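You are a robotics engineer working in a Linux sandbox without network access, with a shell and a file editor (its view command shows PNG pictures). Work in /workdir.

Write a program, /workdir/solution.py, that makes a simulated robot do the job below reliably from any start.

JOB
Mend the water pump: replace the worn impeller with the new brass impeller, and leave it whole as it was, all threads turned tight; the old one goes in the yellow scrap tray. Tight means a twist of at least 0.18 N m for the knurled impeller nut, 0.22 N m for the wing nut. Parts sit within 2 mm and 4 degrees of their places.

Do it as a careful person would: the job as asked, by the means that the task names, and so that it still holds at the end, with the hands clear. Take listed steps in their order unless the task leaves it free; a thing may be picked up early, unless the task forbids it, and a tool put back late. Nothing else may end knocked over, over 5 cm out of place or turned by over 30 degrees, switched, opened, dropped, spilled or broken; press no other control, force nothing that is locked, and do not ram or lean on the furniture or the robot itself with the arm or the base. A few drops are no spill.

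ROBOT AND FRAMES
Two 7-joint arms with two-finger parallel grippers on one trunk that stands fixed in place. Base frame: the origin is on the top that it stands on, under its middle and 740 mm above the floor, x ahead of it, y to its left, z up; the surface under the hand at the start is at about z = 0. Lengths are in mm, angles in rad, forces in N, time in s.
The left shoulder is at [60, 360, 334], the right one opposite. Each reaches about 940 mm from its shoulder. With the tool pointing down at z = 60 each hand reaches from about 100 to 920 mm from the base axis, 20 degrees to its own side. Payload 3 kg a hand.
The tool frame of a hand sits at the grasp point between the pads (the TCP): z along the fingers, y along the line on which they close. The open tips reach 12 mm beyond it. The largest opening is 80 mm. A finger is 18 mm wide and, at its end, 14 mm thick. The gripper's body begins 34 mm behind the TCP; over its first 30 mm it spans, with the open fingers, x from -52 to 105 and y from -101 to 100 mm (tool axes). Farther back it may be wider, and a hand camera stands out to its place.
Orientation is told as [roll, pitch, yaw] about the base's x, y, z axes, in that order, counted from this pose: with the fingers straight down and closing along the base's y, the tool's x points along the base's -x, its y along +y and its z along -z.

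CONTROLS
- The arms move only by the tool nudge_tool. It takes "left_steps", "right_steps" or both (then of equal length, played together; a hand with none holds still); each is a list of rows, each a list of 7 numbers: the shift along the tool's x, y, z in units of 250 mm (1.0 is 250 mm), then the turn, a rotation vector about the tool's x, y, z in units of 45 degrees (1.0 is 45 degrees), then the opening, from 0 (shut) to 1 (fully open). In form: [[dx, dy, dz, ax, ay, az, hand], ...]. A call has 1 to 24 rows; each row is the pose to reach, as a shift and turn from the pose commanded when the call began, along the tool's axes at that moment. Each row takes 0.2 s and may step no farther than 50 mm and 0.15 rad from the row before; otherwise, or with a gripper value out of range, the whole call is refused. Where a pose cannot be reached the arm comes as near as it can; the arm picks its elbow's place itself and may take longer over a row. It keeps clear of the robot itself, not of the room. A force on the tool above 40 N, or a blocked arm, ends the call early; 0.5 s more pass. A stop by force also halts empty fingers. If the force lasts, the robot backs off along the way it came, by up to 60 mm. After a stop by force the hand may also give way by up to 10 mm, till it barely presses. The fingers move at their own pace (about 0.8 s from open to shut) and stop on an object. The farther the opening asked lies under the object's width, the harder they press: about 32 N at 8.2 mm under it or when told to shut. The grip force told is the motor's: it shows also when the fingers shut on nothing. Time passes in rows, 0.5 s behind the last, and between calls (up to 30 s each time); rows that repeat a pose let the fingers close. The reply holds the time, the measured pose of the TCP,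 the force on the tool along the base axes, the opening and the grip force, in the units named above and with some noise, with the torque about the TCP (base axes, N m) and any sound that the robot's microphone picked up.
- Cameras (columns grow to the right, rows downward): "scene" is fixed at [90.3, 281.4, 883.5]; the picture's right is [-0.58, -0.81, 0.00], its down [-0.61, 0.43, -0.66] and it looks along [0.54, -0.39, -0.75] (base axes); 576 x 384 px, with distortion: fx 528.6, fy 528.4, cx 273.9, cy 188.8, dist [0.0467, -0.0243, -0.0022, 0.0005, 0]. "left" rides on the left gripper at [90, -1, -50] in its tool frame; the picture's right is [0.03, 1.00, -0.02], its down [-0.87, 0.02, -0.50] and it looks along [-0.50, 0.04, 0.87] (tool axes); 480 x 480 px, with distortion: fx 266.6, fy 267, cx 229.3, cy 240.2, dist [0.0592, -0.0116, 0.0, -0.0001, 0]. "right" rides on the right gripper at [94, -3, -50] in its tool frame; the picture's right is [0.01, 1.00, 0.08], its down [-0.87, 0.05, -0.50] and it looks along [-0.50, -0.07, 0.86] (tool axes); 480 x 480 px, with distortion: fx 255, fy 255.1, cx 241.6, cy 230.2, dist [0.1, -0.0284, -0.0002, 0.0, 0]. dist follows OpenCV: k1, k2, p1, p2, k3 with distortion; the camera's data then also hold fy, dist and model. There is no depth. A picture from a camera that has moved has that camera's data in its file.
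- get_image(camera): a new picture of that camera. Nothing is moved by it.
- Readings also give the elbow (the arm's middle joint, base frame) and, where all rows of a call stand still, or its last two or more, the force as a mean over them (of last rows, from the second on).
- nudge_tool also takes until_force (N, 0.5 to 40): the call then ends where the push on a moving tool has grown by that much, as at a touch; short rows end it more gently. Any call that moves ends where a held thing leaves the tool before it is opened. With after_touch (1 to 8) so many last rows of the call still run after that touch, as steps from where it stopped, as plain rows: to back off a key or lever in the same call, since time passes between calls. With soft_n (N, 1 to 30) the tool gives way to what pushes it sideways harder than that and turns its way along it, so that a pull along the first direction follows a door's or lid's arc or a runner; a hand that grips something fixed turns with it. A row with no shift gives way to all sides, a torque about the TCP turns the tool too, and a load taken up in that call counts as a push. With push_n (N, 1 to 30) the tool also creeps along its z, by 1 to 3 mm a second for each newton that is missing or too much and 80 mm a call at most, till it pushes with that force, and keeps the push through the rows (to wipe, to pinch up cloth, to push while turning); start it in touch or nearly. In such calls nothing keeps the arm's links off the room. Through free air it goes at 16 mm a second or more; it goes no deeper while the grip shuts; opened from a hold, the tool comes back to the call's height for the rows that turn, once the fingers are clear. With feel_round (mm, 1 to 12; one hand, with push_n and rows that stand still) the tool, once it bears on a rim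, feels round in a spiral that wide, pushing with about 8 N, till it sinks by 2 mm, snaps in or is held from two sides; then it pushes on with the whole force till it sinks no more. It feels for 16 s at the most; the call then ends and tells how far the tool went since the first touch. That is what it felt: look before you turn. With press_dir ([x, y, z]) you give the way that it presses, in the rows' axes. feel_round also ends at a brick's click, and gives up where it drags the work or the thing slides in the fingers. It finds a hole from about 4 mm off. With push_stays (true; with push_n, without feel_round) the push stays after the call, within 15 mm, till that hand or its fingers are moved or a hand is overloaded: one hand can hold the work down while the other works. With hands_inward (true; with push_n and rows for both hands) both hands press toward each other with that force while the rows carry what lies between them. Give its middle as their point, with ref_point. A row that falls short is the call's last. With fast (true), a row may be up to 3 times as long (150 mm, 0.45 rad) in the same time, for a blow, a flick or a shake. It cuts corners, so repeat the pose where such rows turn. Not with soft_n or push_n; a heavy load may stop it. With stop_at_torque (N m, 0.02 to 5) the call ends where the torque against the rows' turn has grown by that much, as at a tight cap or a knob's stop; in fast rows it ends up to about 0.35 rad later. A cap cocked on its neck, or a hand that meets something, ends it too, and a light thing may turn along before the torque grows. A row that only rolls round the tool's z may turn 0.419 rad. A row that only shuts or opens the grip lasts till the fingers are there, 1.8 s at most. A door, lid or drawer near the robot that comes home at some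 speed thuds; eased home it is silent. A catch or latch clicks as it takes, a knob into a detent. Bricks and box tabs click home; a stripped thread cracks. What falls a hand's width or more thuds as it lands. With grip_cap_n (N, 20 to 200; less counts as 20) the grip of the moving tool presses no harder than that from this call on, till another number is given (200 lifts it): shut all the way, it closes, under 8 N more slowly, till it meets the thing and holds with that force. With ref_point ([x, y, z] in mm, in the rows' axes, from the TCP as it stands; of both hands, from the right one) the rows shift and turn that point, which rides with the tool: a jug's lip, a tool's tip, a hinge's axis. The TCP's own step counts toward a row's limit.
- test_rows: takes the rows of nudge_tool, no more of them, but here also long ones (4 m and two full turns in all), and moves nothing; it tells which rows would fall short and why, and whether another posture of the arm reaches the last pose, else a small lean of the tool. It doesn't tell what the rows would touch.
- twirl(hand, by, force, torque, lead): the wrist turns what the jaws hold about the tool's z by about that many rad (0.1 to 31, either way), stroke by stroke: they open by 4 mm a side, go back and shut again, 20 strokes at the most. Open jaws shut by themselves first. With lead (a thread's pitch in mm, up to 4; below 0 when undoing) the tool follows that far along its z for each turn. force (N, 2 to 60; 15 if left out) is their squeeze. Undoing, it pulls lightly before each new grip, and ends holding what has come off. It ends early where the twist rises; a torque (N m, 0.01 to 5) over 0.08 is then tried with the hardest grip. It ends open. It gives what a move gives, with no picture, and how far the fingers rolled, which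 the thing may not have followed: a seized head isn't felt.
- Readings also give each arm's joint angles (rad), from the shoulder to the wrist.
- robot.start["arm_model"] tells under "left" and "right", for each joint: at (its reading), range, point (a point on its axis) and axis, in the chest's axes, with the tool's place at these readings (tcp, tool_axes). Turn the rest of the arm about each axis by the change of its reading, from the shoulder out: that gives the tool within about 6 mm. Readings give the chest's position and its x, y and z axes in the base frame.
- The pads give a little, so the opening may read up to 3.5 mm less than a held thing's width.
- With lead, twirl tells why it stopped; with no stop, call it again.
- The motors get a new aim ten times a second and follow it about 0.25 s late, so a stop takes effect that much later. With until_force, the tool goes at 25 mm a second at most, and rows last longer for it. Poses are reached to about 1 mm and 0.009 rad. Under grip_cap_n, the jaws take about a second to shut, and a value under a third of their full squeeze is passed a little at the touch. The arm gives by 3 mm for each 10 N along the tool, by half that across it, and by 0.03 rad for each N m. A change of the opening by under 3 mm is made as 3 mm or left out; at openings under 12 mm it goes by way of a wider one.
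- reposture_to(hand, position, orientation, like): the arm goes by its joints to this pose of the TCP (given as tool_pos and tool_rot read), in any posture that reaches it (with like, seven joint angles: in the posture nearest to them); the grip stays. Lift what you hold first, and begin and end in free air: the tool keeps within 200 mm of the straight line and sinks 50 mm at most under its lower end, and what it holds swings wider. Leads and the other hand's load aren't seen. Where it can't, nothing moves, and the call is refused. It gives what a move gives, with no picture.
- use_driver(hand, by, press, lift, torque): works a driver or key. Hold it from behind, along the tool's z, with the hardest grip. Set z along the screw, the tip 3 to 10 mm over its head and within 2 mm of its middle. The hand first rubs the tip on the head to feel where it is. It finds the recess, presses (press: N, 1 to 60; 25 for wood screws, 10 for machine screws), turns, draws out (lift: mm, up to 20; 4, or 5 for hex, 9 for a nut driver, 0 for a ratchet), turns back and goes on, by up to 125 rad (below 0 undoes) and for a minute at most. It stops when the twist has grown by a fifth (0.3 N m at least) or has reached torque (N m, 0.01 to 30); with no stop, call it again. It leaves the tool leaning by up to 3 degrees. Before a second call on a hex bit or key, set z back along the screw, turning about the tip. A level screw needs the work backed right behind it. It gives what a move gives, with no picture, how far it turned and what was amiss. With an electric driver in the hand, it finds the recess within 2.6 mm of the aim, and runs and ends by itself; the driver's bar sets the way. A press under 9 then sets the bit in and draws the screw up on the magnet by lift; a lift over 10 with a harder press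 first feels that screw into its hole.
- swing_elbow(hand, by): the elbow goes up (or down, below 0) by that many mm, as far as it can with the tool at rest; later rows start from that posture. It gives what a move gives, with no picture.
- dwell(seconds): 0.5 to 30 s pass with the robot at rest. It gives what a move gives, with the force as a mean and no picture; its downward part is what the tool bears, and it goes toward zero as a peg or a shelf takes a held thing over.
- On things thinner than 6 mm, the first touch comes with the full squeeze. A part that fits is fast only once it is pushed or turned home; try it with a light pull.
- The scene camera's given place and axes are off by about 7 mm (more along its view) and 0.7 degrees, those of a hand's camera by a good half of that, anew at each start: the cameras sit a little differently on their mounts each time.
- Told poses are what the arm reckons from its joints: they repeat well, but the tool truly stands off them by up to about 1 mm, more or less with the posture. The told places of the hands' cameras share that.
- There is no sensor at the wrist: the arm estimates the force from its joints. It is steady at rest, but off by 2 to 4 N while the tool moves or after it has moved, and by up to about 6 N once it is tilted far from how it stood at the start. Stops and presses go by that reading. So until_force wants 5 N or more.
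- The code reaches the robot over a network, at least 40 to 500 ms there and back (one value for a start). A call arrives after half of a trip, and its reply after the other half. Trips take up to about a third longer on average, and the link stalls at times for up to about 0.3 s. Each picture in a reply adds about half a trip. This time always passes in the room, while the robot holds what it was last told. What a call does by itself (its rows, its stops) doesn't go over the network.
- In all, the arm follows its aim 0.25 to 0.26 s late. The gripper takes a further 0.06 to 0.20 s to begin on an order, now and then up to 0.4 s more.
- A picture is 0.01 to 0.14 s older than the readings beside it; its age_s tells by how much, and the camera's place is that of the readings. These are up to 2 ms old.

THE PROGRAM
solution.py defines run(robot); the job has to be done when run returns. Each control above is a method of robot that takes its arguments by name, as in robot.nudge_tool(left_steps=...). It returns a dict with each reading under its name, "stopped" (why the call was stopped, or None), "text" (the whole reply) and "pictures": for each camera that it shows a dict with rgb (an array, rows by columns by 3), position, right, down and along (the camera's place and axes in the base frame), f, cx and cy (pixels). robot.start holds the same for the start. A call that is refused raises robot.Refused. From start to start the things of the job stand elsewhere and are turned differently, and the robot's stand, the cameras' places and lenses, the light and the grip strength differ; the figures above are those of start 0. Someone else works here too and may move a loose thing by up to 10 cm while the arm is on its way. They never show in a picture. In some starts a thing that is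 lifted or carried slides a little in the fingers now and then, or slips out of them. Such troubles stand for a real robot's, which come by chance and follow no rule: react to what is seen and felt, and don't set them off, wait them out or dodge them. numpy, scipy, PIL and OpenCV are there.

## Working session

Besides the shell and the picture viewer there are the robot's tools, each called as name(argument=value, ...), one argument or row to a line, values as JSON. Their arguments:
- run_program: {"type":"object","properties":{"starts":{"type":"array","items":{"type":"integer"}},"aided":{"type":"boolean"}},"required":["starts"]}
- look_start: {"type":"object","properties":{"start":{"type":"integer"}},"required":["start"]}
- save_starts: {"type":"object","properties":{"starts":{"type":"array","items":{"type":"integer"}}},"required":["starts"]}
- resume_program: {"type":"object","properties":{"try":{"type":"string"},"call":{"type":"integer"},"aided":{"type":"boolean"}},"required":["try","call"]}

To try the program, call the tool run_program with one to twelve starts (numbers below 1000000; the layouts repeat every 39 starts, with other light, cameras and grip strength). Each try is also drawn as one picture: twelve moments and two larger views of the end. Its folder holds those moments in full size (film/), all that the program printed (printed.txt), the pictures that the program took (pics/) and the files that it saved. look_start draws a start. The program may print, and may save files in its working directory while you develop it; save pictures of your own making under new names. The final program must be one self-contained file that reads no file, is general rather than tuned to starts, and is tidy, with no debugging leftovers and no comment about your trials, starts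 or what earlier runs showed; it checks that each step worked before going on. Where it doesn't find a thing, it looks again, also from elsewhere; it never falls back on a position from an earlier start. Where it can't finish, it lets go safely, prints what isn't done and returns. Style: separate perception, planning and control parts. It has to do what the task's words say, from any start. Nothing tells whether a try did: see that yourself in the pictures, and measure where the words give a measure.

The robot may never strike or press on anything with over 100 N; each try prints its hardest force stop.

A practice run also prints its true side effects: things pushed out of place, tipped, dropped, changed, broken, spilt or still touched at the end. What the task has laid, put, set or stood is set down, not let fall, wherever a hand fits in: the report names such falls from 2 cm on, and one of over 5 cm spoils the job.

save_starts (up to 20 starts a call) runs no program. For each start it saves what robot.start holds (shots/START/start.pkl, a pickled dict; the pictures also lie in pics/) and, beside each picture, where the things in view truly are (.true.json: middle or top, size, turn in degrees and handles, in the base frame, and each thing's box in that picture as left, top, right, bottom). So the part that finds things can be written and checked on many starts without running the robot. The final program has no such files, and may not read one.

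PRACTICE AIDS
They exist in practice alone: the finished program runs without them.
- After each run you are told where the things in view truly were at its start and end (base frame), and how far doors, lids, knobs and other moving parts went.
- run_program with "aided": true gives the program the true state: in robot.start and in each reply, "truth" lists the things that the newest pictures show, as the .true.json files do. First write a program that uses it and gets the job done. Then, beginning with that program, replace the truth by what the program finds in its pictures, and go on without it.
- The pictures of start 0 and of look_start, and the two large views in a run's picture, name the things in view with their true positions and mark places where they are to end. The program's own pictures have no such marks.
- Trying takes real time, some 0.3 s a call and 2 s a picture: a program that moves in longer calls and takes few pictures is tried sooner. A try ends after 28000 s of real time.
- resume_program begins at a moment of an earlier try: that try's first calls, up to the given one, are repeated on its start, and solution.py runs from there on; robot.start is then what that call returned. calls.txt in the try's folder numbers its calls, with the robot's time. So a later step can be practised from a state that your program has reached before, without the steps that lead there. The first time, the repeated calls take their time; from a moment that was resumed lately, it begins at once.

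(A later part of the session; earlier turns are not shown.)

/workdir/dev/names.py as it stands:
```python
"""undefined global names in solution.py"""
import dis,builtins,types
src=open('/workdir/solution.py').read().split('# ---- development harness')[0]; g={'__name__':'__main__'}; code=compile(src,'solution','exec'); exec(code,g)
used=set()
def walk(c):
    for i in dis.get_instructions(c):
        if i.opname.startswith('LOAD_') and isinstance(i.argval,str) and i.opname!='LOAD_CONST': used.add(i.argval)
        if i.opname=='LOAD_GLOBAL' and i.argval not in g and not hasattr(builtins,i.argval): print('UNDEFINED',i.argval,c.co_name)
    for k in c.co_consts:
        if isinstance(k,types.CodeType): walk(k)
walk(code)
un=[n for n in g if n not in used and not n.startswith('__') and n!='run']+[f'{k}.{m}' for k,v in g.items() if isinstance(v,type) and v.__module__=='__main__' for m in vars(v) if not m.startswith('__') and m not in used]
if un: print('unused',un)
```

View /workdir/runs/047_start2/film.png

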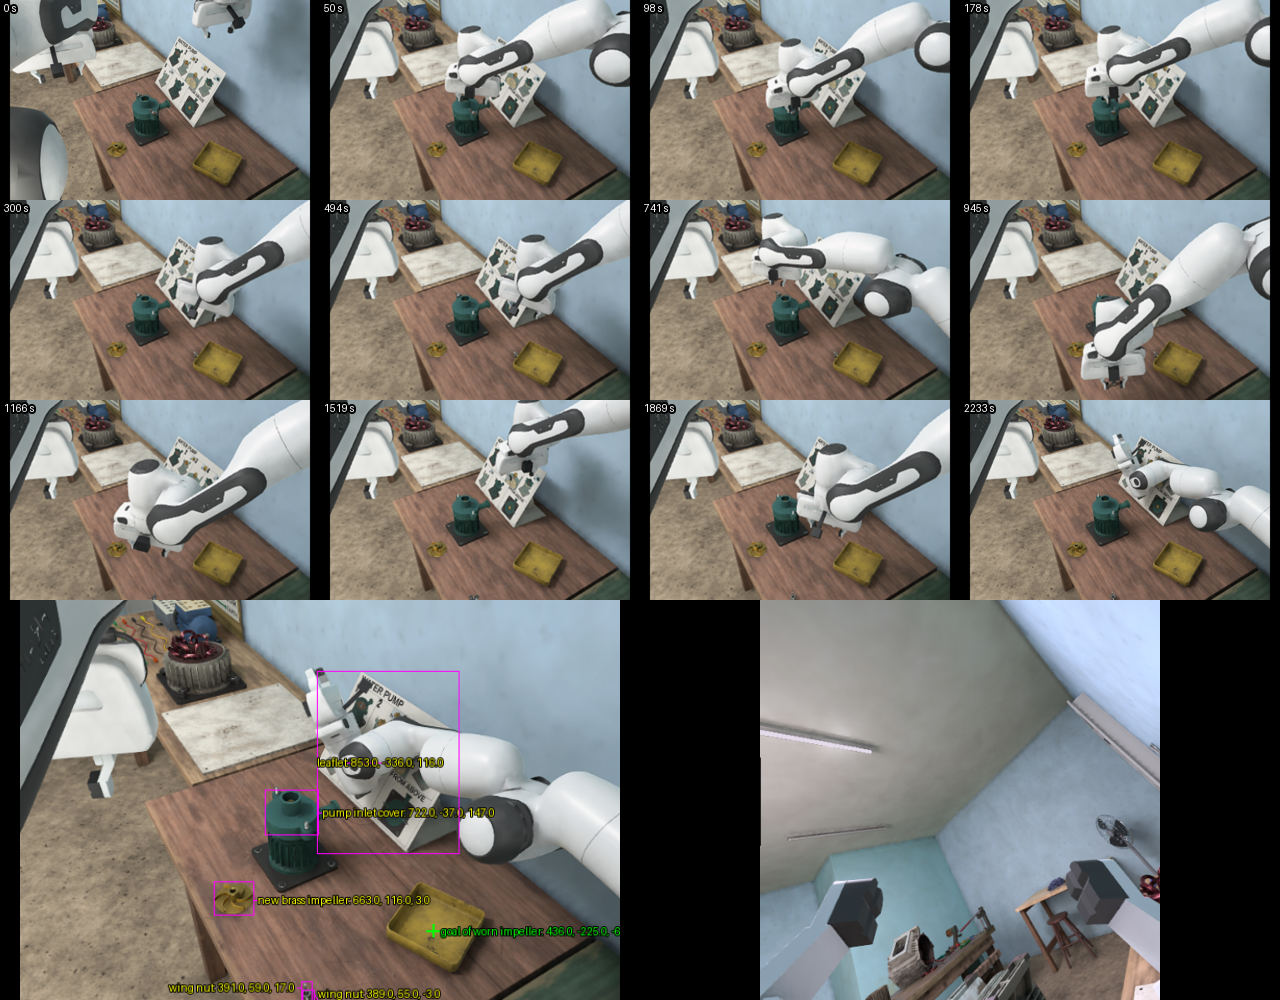

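```bash
cd /workdir; ls; ls dev src runs | head -150; wc -l src/*.py; cat dev/build.sh
```

```text
__pycache__
dev
pics
runs
shots
solution.py
src
start0
dev:
a.png
bmap.py
build.sh
coff.py
debug.py
e1.py
ed.py
elb2.py
elbow.py
env.py
insp2.py
iyaw.py
jt.py
lg.py
lib0.py
mk.py
mont.py
names.py
ok.py
p0.py
prints.py
scenes0.png
scenes1.png
scores.py
slips.py
slips2.py
src_044
summ.py
t1.py
t2.py
t3.py
t_b.py
t_bench.py
t_blob.py
t_coarse.py
t_ik.py
t_meas.py
t_out.py
t_parts.py
t_pump.py
t_q.py
t_scene.py
t_stray.py
t_table.py
t_tray.py
t_wing.py
tight.py
tight2.py
tight3.py
torq.py
vane.py
vane2.py
wall.py
x1.py
x_drop.py
x_rows.py
x_yaw.py

runs:
003_start0
004_start0
005_start0
006_start0
007_start0
008_start0
009_start0
009_start8
010_start0
011_start0
012_start0
013_start0
014_start0
015_start0
015_start1
015_start12
015_start5
015_start6
015_start8
016_start0
016_start1
016_start8
017_start1
018_start0
018_start1
018_start5
018_start8
019_start0
019_start12
019_start17
019_start2
019_start8
019_start9
020_start12
020_start17
020_start2
020_start8
021_start12
022_start8
023_start8
024_start8
025_start11
025_start12
025_start13
025_start2
025_start23
025_start29
025_start3
025_start32
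025_start34
025_start36
025_start4
025_start6
026_start0
026_start1
026_start10
026_start14
026_start15
026_start16
026_start18
026_start19
026_start27
026_start5
026_start7
026_start9
027_start1
027_start12
027_start17
027_start21
027_start25
027_start29
027_start30
027_start33
027_start38
027_start5
027_start7
027_start9
028_start0
028_start1
028_start12
028_start21
028_start30
028_start33
028_start5
028_start7
029_start33
030_start33
031_start33
032_start0
  102 src/a_geometry.py
  156 src/b_shapes.py
  157 src/c_vision.py
  420 src/d_scene.py
  436 src/e_planning.py
  167 src/f_control.py
   82 src/g_survey.py
  145 src/h_hand.py
  106 src/i_seek.py
  139 src/j_nuts.py
  110 src/k_job.py
 2020 total
#!/bin/bash
cd /workdir
if [ "$1" = final ]; then cat src/*.py > solution.py; else cat src/*.py dev/debug.py $1 > solution.py; fi
python3 -m py_compile solution.py && wc -l solution.py
python3 dev/names.py
```

```bash
cd /workdir/dev; python lg.py 047_start2 895 960 | cut -c1-260
```

```text
895 t2106 travel/cross/swing_to [ 777.7 -115.2  238.7] 0.002 -0.001 1.871 F[-0.  1.  1.] Mz0.03 w80.0 g0  
896 PIC pursue/park/find/hunt/scan/look/look
897 t2109 travel/cross/swing_to [791.8 -93.  238.5] 0.000 0.000 -2.943 F[0. 2. 3.] Mz0.18 w80.0 g0  
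898 PIC pursue/park/find/hunt/scan/look/look
898 SEE guess_lying lying second wing nut 0.46 [666.2 -16.3 161.5] rise 29.3 err [275.6 -81.2 136.6] dyaw 9.7 tilt 143/3
898 SEE guess_lying lying second wing nut 0.21 [779.3 -27.3 142.3] rise 10.1 err [389.1 -76.4 125.3] dyaw 8.5 tilt 90/3
898 SEE guess_lying lying second wing nut 0.26 [661.3 -26.2 152. ] rise 19.8 err [266.3 -92.6 129.9] dyaw -11.9 tilt 121/3
898 SEE guess_lying lying second wing nut 0.20 [ 715.7 -100.1  145. ] rise 12.8 err [ 321.8 -167.6  123.8] dyaw -5.7 tilt 115/3
898 SEE guess_lying lying second wing nut 0.26 [721.4 -39.3 157.7] rise 25.5 err [330.6 -99.  130.8] dyaw 28.5 tilt 176/3
898 SEE guess_lying lying second wing nut 0.26 [731.2 -19.2 143.1] rise 10.9 err [335.1 -86.6 126.3] dyaw -17.7 tilt 89/3
898 SEE guess_lying lying second wing nut 0.22 [ 705.5 -104.   143.2] rise 10.9 err [ 304.8 -164.1  125. ] dyaw -67.6 tilt 97/3
898 SEE guess_lying lying second wing nut 0.24 [745.  -57.6 147.4] rise 15.2 err [ 345.3 -111.9  130.3] dyaw 74.9 tilt 91/3
898 SEE guess_lying lying second wing nut 0.20 [766.7  41.5 154.8] rise 22.6 err [367.9 -17.6 131.7] dyaw -78.8 tilt 129/3
898 SEE guess_lying lying second wing nut 0.22 [735.4  41.1 146.4] rise 14.2 err [343.  -10.7 136. ] dyaw -31.2 tilt 48/3
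898 SEE guess_lying lying second wing nut 0.34 [ 797.5 -105.2   -3.8] rise -136.1 err [ 403.5 -151.8   -0.2] dyaw 48.8 tilt 87/123
898 SEE guess_lying lying second wing nut 0.31 [774.1  27.9   4. ] rise -128.3 err [381.3 -23.3 -18.8] dyaw 27.6 tilt 125/3
898 SEE guess_lying lying second wing nut 0.23 [ 708.7 -286.1    6.6] rise -125.7 err [ 319.6 -341.4   -0.3] dyaw 44.2 tilt 178/123
898 SEE guess_lying lying second wing nut 0.42 [ 754.9 -224.    -4.4] rise -136.6 err [ 366.5 -288.3    1.8] dyaw 15.3 tilt 71/123
898 SEE guess_lying lying second wing nut 0.18 [ 762.  -270.3   -2.1] rise -134.4 err [ 363.8 -329.     0.4] dyaw -51.4 tilt 93/123
898 SEE guess_lying lying second wing nut 0.28 [ 670.  -107.3    8.8] rise -123.5 err [ 281.7 -161.6    1.9] dyaw 82.2 tilt 174/123
898 SEE guess_lying lying second wing nut 0.25 [ 669.9 -107.4    8.8] rise -123.4 err [ 281.7 -161.5    2. ] dyaw 82.2 tilt 173/123
898 SEE guess_lying lying second wing nut 0.27 [771.7 -61.7  -3.8] rise -136.0 err [ 371.3 -118.7  -18.4] dyaw 86.9 tilt 76/3
898 SEE guess_lying lying second wing nut 0.33 [ 694.8 -239.2   -2.7] rise -134.9 err [ 308.7 -303.2    3.3] dyaw 28.7 tilt 73/123
898 SEE guess_lying lying second wing nut 0.34 [ 990.3 -205.2   -4.3] rise -136.6 err [ 601.9 -269.4    2.1] dyaw 70.4 tilt 69/123
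899 t2142 travel/cross/swing_to [652.1 -25.4 227.7] 0.000 0.003 -2.892 F[1. 2. 2.] Mz0.01 w80.0 g0  
900 PIC pursue/park/find/hunt/inspect/look
901 t2146 travel/cross/swing_to [670.9  -8.1 228.2] 0.002 0.002 1.295 F[-0.  0.  3.] Mz0.05 w80.0 g0  
902 PIC pursue/park/find/hunt/inspect/look
903 t2149 travel/cross/swing_to [676.6 -33.4 228. ] 0.002 -0.002 -0.806 F[-1.  3.  2.] Mz-0.03 w80.0 g0  
904 PIC pursue/park/find/hunt/inspect/look
904 SEE inspect on_seat second wing nut 0.12 [787.3 -28.7 135.7] rise 3.5 err [396.3 -87.7 128.6] dyaw -7.8 tilt 0/3
904 SEE inspect lying second wing nut 0.16 [664.9 -19.7 156.8] rise 24.5 err [278.7 -87.3 139.7] dyaw 41.8 tilt 90/3
905 t2153 inspect/reach_to/travel [676.4 -33.  273.3] 0.000 -0.002 -0.806 F[1. 2. 0.] Mz0.07 w80.0 g0  
906 t2159 travel/cross/swing_to [ 976.3 -212.3  273.8] -0.319 0.860 2.890 F[-2.  2. -0.] Mz-0.44 w80.0 g0  
907 t2161 inspect/reach_to/travel [ 975.8 -212.9  223.2] -0.319 0.860 2.890 F[-1.  2.  1.] Mz-0.25 w80.0 g0  
908 PIC pursue/park/find/hunt/inspect/look
909 t2162 inspect/reach_to/travel [ 975.7 -212.7  273.5] -0.319 0.859 2.890 F[-1.  4.  1.] Mz-0.52 w80.0 g0  
910 t2168 cross/swing_to/swing_to [ 982.1 -182.5  270.7] -2.066 0.738 1.548 F[-0.  2. -1.] Mz-0.45 w80.0 g0  the right forearm leant on something, up to 11 N | stopped (right hand): the arm was blocked
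910 PRINT Trying again, as the arm met something.
911 t2169 pursue/recover/grip [ 982.1 -182.   271.1] -2.068 0.742 1.547 F[-0.  2. -1.] Mz-0.45 w80.0 g0  
912 t2170 pursue/recover [ 979.  -181.   271.7] -2.229 0.698 1.428 F[-2.  3. -1.] Mz-0.64 w80.0 g0  right hand out of reach, approached as far as the arm can: row 2 (row 2: joint 5 at its end (1 is at the shoulder); short by 1.0 mm and 0.105 rad) | the right f
913 t2172 scan/look/travel [ 976.7 -180.2  277.6] -2.294 0.674 1.382 F[-1.  2. -2.] Mz-0.43 w80.0 g0  right hand out of reach, approached as far as the arm can: row 1 (row 1: the arm is stretched; short by 4.0 mm and 0.052 rad)
914 PIC pursue/park/find/hunt/scan/look/look
915 t2174 scan/look/travel [ 973.9 -180.   283.2] -2.358 0.648 1.342 F[-0.  4. -1.] Mz-0.58 w80.0 g0  right hand out of reach, approached as far as the arm can: row 1 (row 1: the arm is stretched; short by 4.0 mm and 0.052 rad)
916 PIC pursue/park/find/hunt/scan/look/look
917 t2175 scan/look/travel [ 972.5 -179.8  286.4] -2.381 0.634 1.330 F[-1.  4. -1.] Mz-0.68 w80.0 g0  right hand out of reach, approached as far as the arm can: row 1 (row 1: the arm is stretched; short by 7.0 mm and 0.105 rad)
918 PIC pursue/park/find/hunt/scan/look/look
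919 t2176 scan/look/travel [ 971.7 -179.9  287.4] -2.393 0.627 1.323 F[-1.  3. -1.] Mz-0.65 w80.0 g0  right hand out of reach, approached as far as the arm can: row 1 (row 1: the arm is stretched; short by 7.0 mm and 0.105 rad)
920 PIC pursue/park/find/hunt/scan/look/look
921 t2177 scan/look/travel [ 970.8 -179.1  288.3] -2.405 0.620 1.316 F[-0.  2.  0.] Mz-0.57 w80.0 g0  right hand out of reach, approached as far as the arm can: row 1 (row 1: the arm is stretched; short by 7.0 mm and 0.105 rad)
922 PIC pursue/park/find/hunt/scan/look/look
923 t2178 scan/look/travel [ 970.  -180.2  289. ] -2.415 0.612 1.309 F[-2.  2. -2.] Mz-0.55 w80.0 g0  right hand out of reach, approached as far as the arm can: row 1 (row 1: the arm is stretched; short by 7.0 mm and 0.105 rad) | the right forearm leant on som
924 PIC pursue/park/find/hunt/scan/look/look
925 t2179 scan/look/travel [ 969.5 -180.   291.3] -2.426 0.606 1.304 F[-2.  3. -2.] Mz-0.7 w80.0 g0  right hand out of reach, approached as far as the arm can: row 1 (row 1: the arm is stretched; short by 7.0 mm and 0.105 rad)
926 PIC pursue/park/find/hunt/scan/look/look
927 t2180 scan/look/travel [ 968.5 -179.7  293. ] -2.438 0.597 1.297 F[-0.  4. -0.] Mz-0.71 w80.0 g0  right hand out of reach, approached as far as the arm can: row 1 (row 1: the arm is stretched; short by 6.0 mm and 0.105 rad)
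928 PIC pursue/park/find/hunt/scan/look/look
929 t2182 scan/look/travel [ 967.3 -179.4  294.2] -2.449 0.590 1.290 F[-1.  3.  0.] Mz-0.57 w80.0 g0  right hand out of reach, approached as far as the arm can: row 1 (row 1: the arm is stretched; short by 6.0 mm and 0.105 rad)
930 PIC pursue/park/find/hunt/scan/look/look
931 t2183 scan/look/travel [ 966.6 -180.6  295.4] -2.461 0.583 1.283 F[-1.  1.  1.] Mz-0.49 w80.0 g0  right hand out of reach, approached as far as the arm can: row 1 (row 1: the arm is stretched; short by 6.0 mm and 0.105 rad)
932 PIC pursue/park/find/hunt/scan/look/look
933 t2184 scan/look/travel [ 965.9 -180.5  296. ] -2.471 0.576 1.278 F[ 1.  2. -1.] Mz-0.56 w80.0 g0  right hand out of reach, approached as far as the arm can: row 1 (row 1: the arm is stretched; short by 6.0 mm and 0.105 rad)
934 PIC pursue/park/find/hunt/scan/look/look
935 t2185 scan/look/travel [ 965.5 -180.   296.5] -2.475 0.573 1.276 F[-0.  3. -0.] Mz-0.7 w80.0 g0  right hand out of reach, approached as far as the arm can: row 1 (row 1: the arm is stretched; short by 6.0 mm and 0.105 rad)
936 PIC pursue/park/find/hunt/scan/look/look
937 t2187 scan/look/travel [ 964.3 -180.4  297.4] -2.484 0.566 1.270 F[1. 3. 0.] Mz-0.57 w80.0 g0  right hand out of reach, approached as far as the arm can: row 1 (row 1: the arm is stretched; short by 7.0 mm and 0.105 rad)
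938 PIC pursue/park/find/hunt/scan/look/look
939 t2188 scan/look/travel [ 964.2 -180.2  298.4] -2.487 0.564 1.269 F[1. 3. 0.] Mz-0.59 w80.0 g0  right hand out of reach, approached as far as the arm can: row 1 (row 1: the arm is stretched; short by 6.0 mm and 0.105 rad)
940 PIC pursue/park/find/hunt/scan/look/look
941 t2189 scan/look/travel [ 962.9 -180.2  298.9] -2.498 0.557 1.264 F[-2.  3. -2.] Mz-0.76 w80.0 g0  right hand out of reach, approached as far as the arm can: row 1 (row 1: the arm is stretched; short by 6.0 mm and 0.105 rad)
942 PIC pursue/park/find/hunt/scan/look/look
943 t2190 scan/look/travel [ 962.3 -179.6  299.8] -2.505 0.551 1.262 F[-2.  4. -2.] Mz-0.74 w80.0 g0  right hand out of reach, approached as far as the arm can: row 1 (row 1: the arm is stretched; short by 6.0 mm and 0.105 rad)
944 PIC pursue/park/find/hunt/scan/look/look
945 t2191 scan/look/travel [ 961.7 -180.2  300.8] -2.515 0.550 1.255 F[-2.  4. -2.] Mz-0.77 w80.0 g0  right hand out of reach, approached as far as the arm can: row 1 (row 1: the arm is stretched; short by 6.0 mm and 0.105 rad)
946 PIC pursue/park/find/hunt/scan/look/look
947 t2192 scan/look/travel [ 961.  -181.4  301.7] -2.526 0.551 1.249 F[-0.  4. -3.] Mz-0.8 w80.0 g0  right hand out of reach, approached as far as the arm can: row 1 (row 1: the arm is stretched; short by 6.0 mm and 0.105 rad)
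948 PIC pursue/park/find/hunt/scan/look/look
949 t2194 scan/look/travel [ 960.8 -180.9  301.6] -2.526 0.551 1.249 F[-1.  3. -3.] Mz-0.59 w80.0 g0  right hand out of reach, approached as far as the arm can: row 1 (row 1: the arm is stretched; short by 6.0 mm and 0.105 rad)
950 PIC pursue/park/find/hunt/scan/look/look
951 t2195 scan/look/travel [ 961.2 -180.9  303.1] -2.526 0.551 1.249 F[-1.  3. -3.] Mz-0.54 w80.0 g0  right hand out of reach, approached as far as the arm can: row 1 (row 1: the arm is stretched; short by 6.0 mm and 0.105 rad)
952 PIC pursue/park/find/hunt/scan/look/look
952 PRINT   FAIL the second wing nut was not found
953 t2196 recover/grip [ 961.2 -180.9  303. ] -2.525 0.550 1.249 F[-1.  3. -3.] Mz-0.54 w80.0 g0  
954 t2197 recover [ 960.3 -180.1  303.3] -2.538 0.552 1.243 F[-2.  3. -4.] Mz-0.62 w80.0 g0  right hand out of reach, approached as far as the arm can: row 1 (row 1: the arm is stretched; short by 1.0 mm and 0.105 rad)
955 t2198 see_on_pump/look/travel [ 959.9 -180.2  303. ] -2.543 0.553 1.239 F[-1.  4. -3.] Mz-0.75 w80.0 g0  right hand out of reach, approached as far as the arm can: row 1 (row 1: the arm is stretched; short by 6.0 mm and 0.105 rad)
956 PIC pursue/park/find/see_on_pump/look/look
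957 t2199 see_on_pump/look/travel [ 959.2 -180.9  304.3] -2.550 0.550 1.235 F[-1.  4. -1.] Mz-0.67 w80.0 g0  right hand out of reach, approached as far as the arm can: row 1 (row 1: the arm is stretched; short by 6.0 mm and 0.105 rad)
958 PIC pursue/park/find/see_on_pump/look/look
958 SEE see_on_pump on_seat cover 0.00 [721.7 -37.8 121.8] rise -1.0 err [-0.3 -0.8 -2.4] dyaw 90.0 tilt 0/0
959 t2200 scan/look/travel [ 959.2 -180.6  304.7] -2.550 0.550 1.234 F[-2.  3. -1.] Mz-0.62 w80.0 g0  right hand out of reach, approached as far as the arm can: row 1 (row 1: the arm is stretched; short by 6.0 mm and 0.105 rad)
960 PIC pursue/park/find/hunt/scan/look/look
```

```bash
cd /workdir/src; cat a_geometry.py b_shapes.py c_vision.py
```

```text
"""Mend the water pump: open it, change the impeller for the brass one, and close it tight.

Lengths are in mm, angles in rad, and places in the robot's base frame. A hand pose is the
vector (x, y, z, lean x, lean y, yaw): fingers down, turned by yaw, then tipped by the lean.
"""

import math
from contextlib import suppress
from dataclasses import dataclass, replace
from functools import partial

import cv2
import numpy as np
from scipy.optimize import least_squares
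from scipy.spatial.transform import Rotation


class Setback(Exception):
    """A step did not work out; it may be tried again."""


class Refusal(Setback):
    """The robot would not make a move."""


class GiveUp(Exception):
    """The job cannot be finished."""


# --------------------------------------------------------------------------------------
# Geometry
# --------------------------------------------------------------------------------------

PI = math.pi
UP = np.array([0.0, 0.0, 1.0])
FINGERS_DOWN = np.diag([-1.0, 1.0, -1.0])


def turn(vector):
    return Rotation.from_rotvec(vector).as_matrix()


def yawed(yaw):
    return turn([0, 0, yaw])


def heading(yaw):
    return np.array([math.cos(yaw), math.sin(yaw), 0.0])


def yaw_of(vector):
    return math.atan2(vector[1], vector[0])


def wrap(angle, period=2 * PI):
    return (angle + period / 2) % period - period / 2


def angle_between(a, b, opposite):
    """The angle between two sides of a triangle."""
    return math.acos(min(max((a * a + b * b - opposite ** 2) / (2 * a * b), -1), 1))


def apart(a, b):
    """Distance between places as seen from above."""
    return np.linalg.norm(np.asarray(a)[..., :2] - np.asarray(b)[..., :2], axis=-1)


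def outermost(points, way):
    """The middle of those points that stand out farthest in a direction."""
    return points[points @ way > (points @ way).max() - 1.5].mean(0)


def grid(centre, reach, step):
    """Level square of places around a centre, as an array of rows by columns by 3."""
    offsets = np.arange(-(reach // step), reach // step + 1) * step
    x, y = np.meshgrid(offsets, offsets)
    return np.dstack([x, y, 0 * x]) + centre


def upright_pose(position, yaw):
    return np.array([*position, 0.0, 0.0, yaw])


def changed(pose, rise=0.0, z=None, yaw=None):
    pose = np.array(pose, float)
    pose[2] = (pose[2] if z is None else z) + rise
    pose[5] = pose[5] if yaw is None else yaw
    return pose


def hand_axes(pose):
    return turn([pose[3], pose[4], 0]) @ yawed(pose[5]) @ FINGERS_DOWN


def hand_pose(position, axes, yaw_near):
    sine = np.cross(UP, -axes[:, 2])
    lean = sine / np.sinc(math.atan2(np.linalg.norm(sine), -axes[2, 2]) / PI)
    yaw = yaw_of(turn(-lean) @ -axes[:, 0])
    return np.array([*position, lean[0], lean[1], yaw_near + wrap(yaw - yaw_near)])


# --------------------------------------------------------------------------------------
# Shapes of the parts, at unit scale, with the origin in the middle of the foot
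#
# An outline is an array of edge points, each with its place, its tangent and the normals
# of two faces. The edge shows where just one of these faces looks at the camera. A short
# tangent marks an edge of which only the direction is known, not the exact place.
# --------------------------------------------------------------------------------------

PUMP_TOP = 181.9
STUD_OFFSET = 67.0
STUD_TOP = 163.7
SHAFT_TOP = 161.0
TRAY_RIM = 29.0
TRAY_FLOOR = 4.0

TOP, WALL, BOTTOM, NO_FACE = (0, 1), (1, 0), (0, -1), (0, 0)


def ring(radius, z, angles, faces=(TOP, NO_FACE), x=0.0):
    """Level circle; its faces are given as (outward, upward) normals."""
    if np.isscalar(angles):
        angles = np.arange(angles) * 2 * PI / angles
    out = np.c_[np.cos(angles), np.sin(angles), 0 * angles]
    normals = [out * outward + UP * upward for outward, upward in faces]
    return np.stack([out * radius + [x, 0, z], np.cross(UP, out), *normals], 1)


def line(start, end, count, face=UP, other=(0, 0, 0)):
    span = np.subtract(end, start)
    share = (np.arange(count)[:, None] + 0.5) / count
    rest = [0 * share + vector for vector in (span / np.linalg.norm(span), face, other)]
    return np.stack([start + share * span, *rest], 1)


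def placed(outline, position, axes, scale=1.0):
    outline = outline @ axes.T
    outline[:, 0] = outline[:, 0] * scale + position
    return outline


def repeated(count, *outlines):
    outline = np.concatenate(outlines)
    return np.concatenate([placed(outline, 0, yawed(2 * PI * k / count)) for k in range(count)])


def barrel(radius, low, high, count):
    """The two side lines of a cylinder, wherever it is seen from."""
    half = PI / 16
    side = line((radius, 0, low), (radius, 0, high), count, heading(half), heading(-half))
    return repeated(16, side)


def knurls(radius, low, high):
    stripes = repeated(12, line((radius, 0, low), (radius, 0, high), 2, heading(0)))
    stripes[:, 1] *= 0.02
    return stripes


def lathed(profile, count):
    """The rings of a convex turned body, from its (radius, z) profile going up."""
    normals = np.diff(profile, axis=0)[:, ::-1] * [1, -1]
    rings = zip(profile[1:], normals, normals[1:])
    return np.concatenate([ring(*corner, count, faces) for corner, *faces in rings])


def wing_outline():
    corners = np.array([(5.6, 0, 10.2), (10.6, 0, 19.1), (16.1, 0, 19.9), (18.7, 0, 16.7),
                        (17.6, 0, 11.0), (8.2, 0, 1.8)])
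    across = np.array([0, 1.8, 0])
    edges = [line(corner - across, corner + across, 1) for corner in corners[1:3]]
    for k, (start, end, count) in enumerate(zip(corners, corners[1:], (4, 3, 2, 2, 4))):
        rim = np.cross(end - start, across)
        for side in (across, -across):
            edges.append(line(start + side, end + side, count, rim, side * (k > 2)))
    between_wings = np.linspace(0.45, PI - 0.45, 13)
    edges += [ring(8.08, 10.2, between_wings[::2]), ring(8.08, 10.2, between_wings[1::2], (TOP, WALL))]
    return np.concatenate([repeated(2, *edges), ring(4.6, 10.2, 12),
                           ring(8.08, 0, 18, (BOTTOM, WALL)), ring(4.6, 0, 12, (BOTTOM, NO_FACE))])


def vane_outline():
    """The two top edges of each of the six spiral vanes, sampled in turn."""
    tops = [radius * heading(0.0353 * (radius - 40.6)) + 10.5 * UP for radius in np.linspace(14, 38, 11)]
    edges = np.concatenate([line(start, end, 1) for start, end in zip(tops, tops[1:])])
    edges[:, 0] += np.resize([1.1, -1.1], (len(edges), 1)) * np.cross(UP, edges[:, 1])
    return repeated(6, edges)


COVER_RINGS = np.concatenate([
    repeated(2, ring(56.5, 9.3, np.linspace(0.26, PI - 0.26, 32), (TOP, WALL))),
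    ring(23.05, 46.2, 24), ring(16.8, 46.2, 32)])
COVER_EARS = repeated(
    2, ring(11.0, 9.4, np.linspace(-1.7, 1.7, 12), (TOP, WALL), STUD_OFFSET),
    line((57, 10, 9.4), (63, 10, 9.4), 3, UP, (0, 1, 0)),
    line((57, -10, 9.4), (63, -10, 9.4), 3, UP, (0, -1, 0)),
    ring(4.6, 9.4, 10, x=STUD_OFFSET))
WING_HUB = ring(8.08, 10.2, 20)
IMPELLER_RINGS = np.concatenate([
    lathed([(0, 0), (40.1, 0), (40.1, 3.0), (0, 3.0)], 40),
    ring(11.45, 25.9, 20), ring(5.5, 25.9, 14)])


@dataclass(frozen=True, eq=False)
class Kind:
    """What is known of a kind of part."""
    outline: np.ndarray
    period: float       # it looks the same after this turn; 0 if it is round
    discs: tuple        # (x, radius, height) of upright cylinders that contain it
    width: float        # between the pads
    tips: float         # height of the finger tips that hold it
    seat: float         # height of its foot over the bench in the whole pump
    entry: float        # height at which its foot meets the stud or shaft
    lying: tuple        # (tilt, turn about its own axis) of the ways that it lies when fallen over
    rings: object = None    # the round edges of a large part
    thread: float = 0   # length of thread that it is screwed down by
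    pitch: float = 0

    @property
    def height(self):
        return max(height for _, _, height in self.discs)

    @property
    def radius(self):
        return max(abs(x) + radius for x, radius, _ in self.discs)

    @property
    def search_step(self):
        return min(max(self.radius / 10, 2), 4)


COVER = Kind(
    outline=np.concatenate([COVER_RINGS, COVER_EARS]), rings=COVER_RINGS,
    period=PI, lying=((0.22, 0), (0.22, PI / 2), (0.4, 0)),
    discs=((0, 57, 10), (0, 42, 16), (0, 24, 46.2), (67, 11, 10), (-67, 11, 10)),
    width=46.0, tips=28.0, seat=135.7, entry=STUD_TOP - 3)
WING_NUT = Kind(
    outline=wing_outline(),
    period=PI, lying=((1.0, 1.25), (1.0, -1.25), (PI / 2, 0.31), (PI / 2, -0.31), (2.15, 0), (PI, 0)),
    discs=((0, 19, 19.9),),
    width=15.5, tips=2.5, seat=145.2, entry=STUD_TOP, thread=8.5, pitch=1.17)
KNURLED_NUT = Kind(
    outline=np.concatenate([
        ring(11.6, 1.2, 24, (BOTTOM, WALL)), barrel(11.6, 1.2, 13.2, 3), knurls(11.6, 2, 12),
        ring(11.6, 13.2, 24),
        lathed([(11.0, 13.2), (10.2, 15.5), (8.2, 17.8), (4.8, 19.5), (0, 20.2)], 24),
        ring(11.0, 0, 12, (BOTTOM, NO_FACE)), ring(4.6, 0, 14, (BOTTOM, NO_FACE))]),
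    period=0.0, lying=((PI / 4, 0), (PI / 2, 0), (3 * PI / 4, 0), (PI, 0)),
    discs=((0, 12, 20.2),),
    width=22.3, tips=3.5, seat=149.3, entry=SHAFT_TOP, thread=8.3, pitch=1.0)
IMPELLER = Kind(
    outline=np.concatenate([IMPELLER_RINGS, vane_outline()]), rings=IMPELLER_RINGS,
    period=PI / 3, lying=((0.3, 0), (0.3, 0.35), (0.3, 0.7)),
    discs=((0, 41, 12), (0, 12, 26.1)),
    width=23.0, tips=14.5, seat=122.4, entry=SHAFT_TOP)


# --------------------------------------------------------------------------------------
# Perception: pictures and edges
# --------------------------------------------------------------------------------------

def blurred(image, sigma):
    return cv2.GaussianBlur(np.asarray(image, np.float32), (0, 0), sigma)


def nearest(image, pixels):
    rows = np.clip(pixels[..., 1] + 0.5, 0, image.shape[0] - 1).astype(int)
    columns = np.clip(pixels[..., 0] + 0.5, 0, image.shape[1] - 1).astype(int)
    return image[rows, columns]


def sampled(image, pixels):
    return cv2.remap(image, pixels.astype(np.float32), None, cv2.INTER_LINEAR)


class View:
    """A picture freed of lens distortion, with the camera that took it.

    Its tone is the logarithm of the colours. Its grain is the direction of the edges, as a
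    vector at twice the angle that is nearly 1 long where the edge is clear.
    """

    def __init__(self, picture):
        rgb = np.asarray(picture["rgb"], np.uint8)
        fx, fy, cx, cy = picture["f"], picture.get("fy", picture["f"]), picture["cx"], picture["cy"]
        self.focal, self.middle = np.array([fx, fy]), np.array([cx, cy])
        self.told_position = np.array(picture["position"], float)
        self.told_axes = np.array([picture[name] for name in ("right", "down", "along")])
        self.position, self.axes = self.told_position, self.told_axes
        lens = np.array([[fx, 0, cx], [0, fy, cy], [0, 0, 1]])
        bend = np.array(picture.get("dist", np.zeros(5)), float)
        maps = cv2.initUndistortRectifyMap(lens, bend, None, lens, rgb.shape[1::-1], cv2.CV_32FC1)
        rgb = cv2.remap(rgb, *maps, cv2.INTER_CUBIC, borderMode=cv2.BORDER_REPLICATE)
        inside = cv2.remap(np.ones(rgb.shape[:2], np.uint8), *maps, cv2.INTER_NEAREST)
        self.valid = cv2.erode(inside, np.ones((5, 5)), borderValue=0)
        self.tone = np.log(rgb.astype(np.float32) + 25)
        smooth = blurred(self.tone, 0.8)
        gx, gy = (cv2.Sobel(smooth, cv2.CV_32F, k, 1 - k, scale=0.125) for k in (1, 0))
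        xx, yy, xy = (gx * gx).sum(2), (gy * gy).sum(2), (gx * gy).sum(2)
        self.grain = np.dstack([xx - yy, 2 * xy]) / (xx + yy + 0.06 ** 2)[..., None]

    def correct(self, mount):
        """Apply the camera's mounting error: a shift and a turn in its own axes."""
        self.position = self.told_position + mount[:3] @ self.told_axes
        self.axes = turn(mount[3:]) @ self.told_axes

    def project(self, points):
        local = (points - self.position) @ self.axes.T
        return local[..., :2] / np.maximum(local[..., 2:], 1) * self.focal + self.middle

    def shows(self, points):
        return nearest(self.valid, self.project(points)) > 0

    def covered_by(self, corners):
        """Mask of the pixels that a convex body takes up."""
        hull = cv2.convexHull(np.clip(self.project(corners), -1e4, 1e4).round().astype(np.int32))
        return cv2.fillConvexPoly(np.zeros_like(self.valid), hull, 1) > 0

    def hide(self, corners):
        self.valid[self.covered_by(corners)] = 0

    def hide_fingers(self, pose, width):
        for side in (-1, 1):
            corners = [(x, side * (width / 2 + y), z) for x in (-11, 11)
                       for y, z in ((-1, 13), (17, 13), (-1, -25), (34, -25))]
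            self.hide(pose[:3] + corners @ hand_axes(pose).T)

    def clutter(self, points):
        """How thickly edges of all directions lie round the points."""
        edges = blurred(np.linalg.norm(self.grain, axis=2), 7)
        parallel = np.linalg.norm(blurred(self.grain, 7), axis=2)
        return nearest(edges - parallel, self.project(points))

    def edges_of(self, outline, shifts=0.0):
        """Pixels, picture normals and visibility of an outline's points."""
        points = outline[:, 0] + shifts
        pixels = self.project(points)
        along = self.project(points + 0.1 * outline[:, 1]) - pixels
        along /= np.hypot(along[..., :1], along[..., 1:]) + 1e-9
        first, second = (np.einsum("...k,...k", self.position - points, outline[:, k]) > 0
                         for k in (2, 3))
        visible = (first != second) & (nearest(self.valid, pixels) > 0)
        return pixels, along[..., ::-1] * [-1, 1], visible


def edge_scores(views, outlines, positions, slack=0.0):
    """How well the pictures' edges run along each outline at each position, from -1 to 1."""
    total, count = np.zeros((2, len(outlines), len(positions)))
    for view in views:
        distance = np.linalg.norm(positions.mean(0) - view.position)
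        grain = blurred(view.grain, 0.5 + 0.4 * slack * view.focal[0] / distance)
        for k, outline in enumerate(outlines):
            for first in range(0, len(positions), 500):
                batch = slice(first, first + 500)
                pixels, normals, visible = view.edges_of(outline, positions[batch, None])
                seen, nx, ny = nearest(grain, pixels), normals[..., 0], normals[..., 1]
                agreement = seen[..., 0] * (nx * nx - ny * ny) + seen[..., 1] * 2 * nx * ny
                total[k, batch] += (agreement * visible).sum(1)
                count[k, batch] += visible.sum(1)
    return total / np.maximum(count, np.maximum(0.6 * count.max(1, keepdims=True), 15))


def nearby_edges(view, outline, reach):
    """For each outline point the best edge within reach pixels: place, normal and weight."""
    pixels, normals, visible = view.edges_of(outline)
    steps = np.arange(-reach - 1.5, reach + 1.6, 0.5)
    path = pixels[:, None] + steps[None, :, None] * normals[:, None]
    aside = (normals[:, ::-1] * [1, -1])[:, None]
    tone = sum(sampled(view.tone, path + k * aside) for k in (-1, 0, 1)) / 3
    slope = np.linalg.norm(tone[:, 4:] + tone[:, 3:-1] - tone[:, 1:-3] - tone[:, :-4], axis=2) / 3
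    before, peak, after, steps = slope[:, :-2], slope[:, 1:-1], slope[:, 2:], steps[3:-3]
    merit = (peak >= before) * (peak > after) * peak * np.exp(-1.4 * (steps / reach) ** 2)
    best = np.arange(len(merit)), merit.argmax(1)
    before, peak, after = before[best], peak[best], after[best]
    between = 0.25 * (before - after) / np.minimum(before - 2 * peak + after, -1e-6)
    offset = steps[best[1]] + np.clip(between, -0.25, 0.25)
    weight = visible * (merit[best] > 0) * peak ** 2 / (peak ** 2 + 0.04 ** 2)
    return pixels + offset[:, None] * normals, normals, weight * np.linalg.norm(outline[:, 1], axis=1)


def fit_edges(views, build, guess, spread, reaches):
    """Adjust the parameters of build(parameters) until its outline lies on the edges."""
    guess, spread = np.array(guess, float), np.array(spread, float)
    values = guess.copy()

    def misses(parameters, edges):
        points = build(parameters)[:, 0]
        return np.concatenate([((view.project(points) - pixels) * normals).sum(1)
                               for view, (pixels, normals, _) in zip(views, edges)])

    for reach in reaches:
        outline = build(values)
        edges = [nearby_edges(view, outline, reach) for view in views]
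        strength = np.concatenate([weight for _, _, weight in edges])
        miss = misses(values, edges)
        slopes = np.array([misses(values + d, edges) - miss for d in np.diag(spread / 1e3)]).T * 1e3
        step = np.zeros(len(values))
        for _ in range(4):
            weighted = slopes.T * strength / (1 + (4 * (miss + slopes @ step) / reach) ** 2)
            step = -np.linalg.solve(weighted @ slopes + np.eye(len(values)),
                                    weighted @ miss + (values - guess) / spread)
        values = values + step * spread
    return values


def peaks(scores, positions, spacing, count):
    """Indices of the best scores whose positions keep a distance from each other."""
    scores, chosen = scores.copy(), []
    while len(chosen) < count and np.isfinite(scores.max()):
        chosen.append(int(scores.argmax()))
        scores[np.linalg.norm(positions - positions[chosen[-1]], axis=1) < spacing] = -np.inf
    return chosen
```

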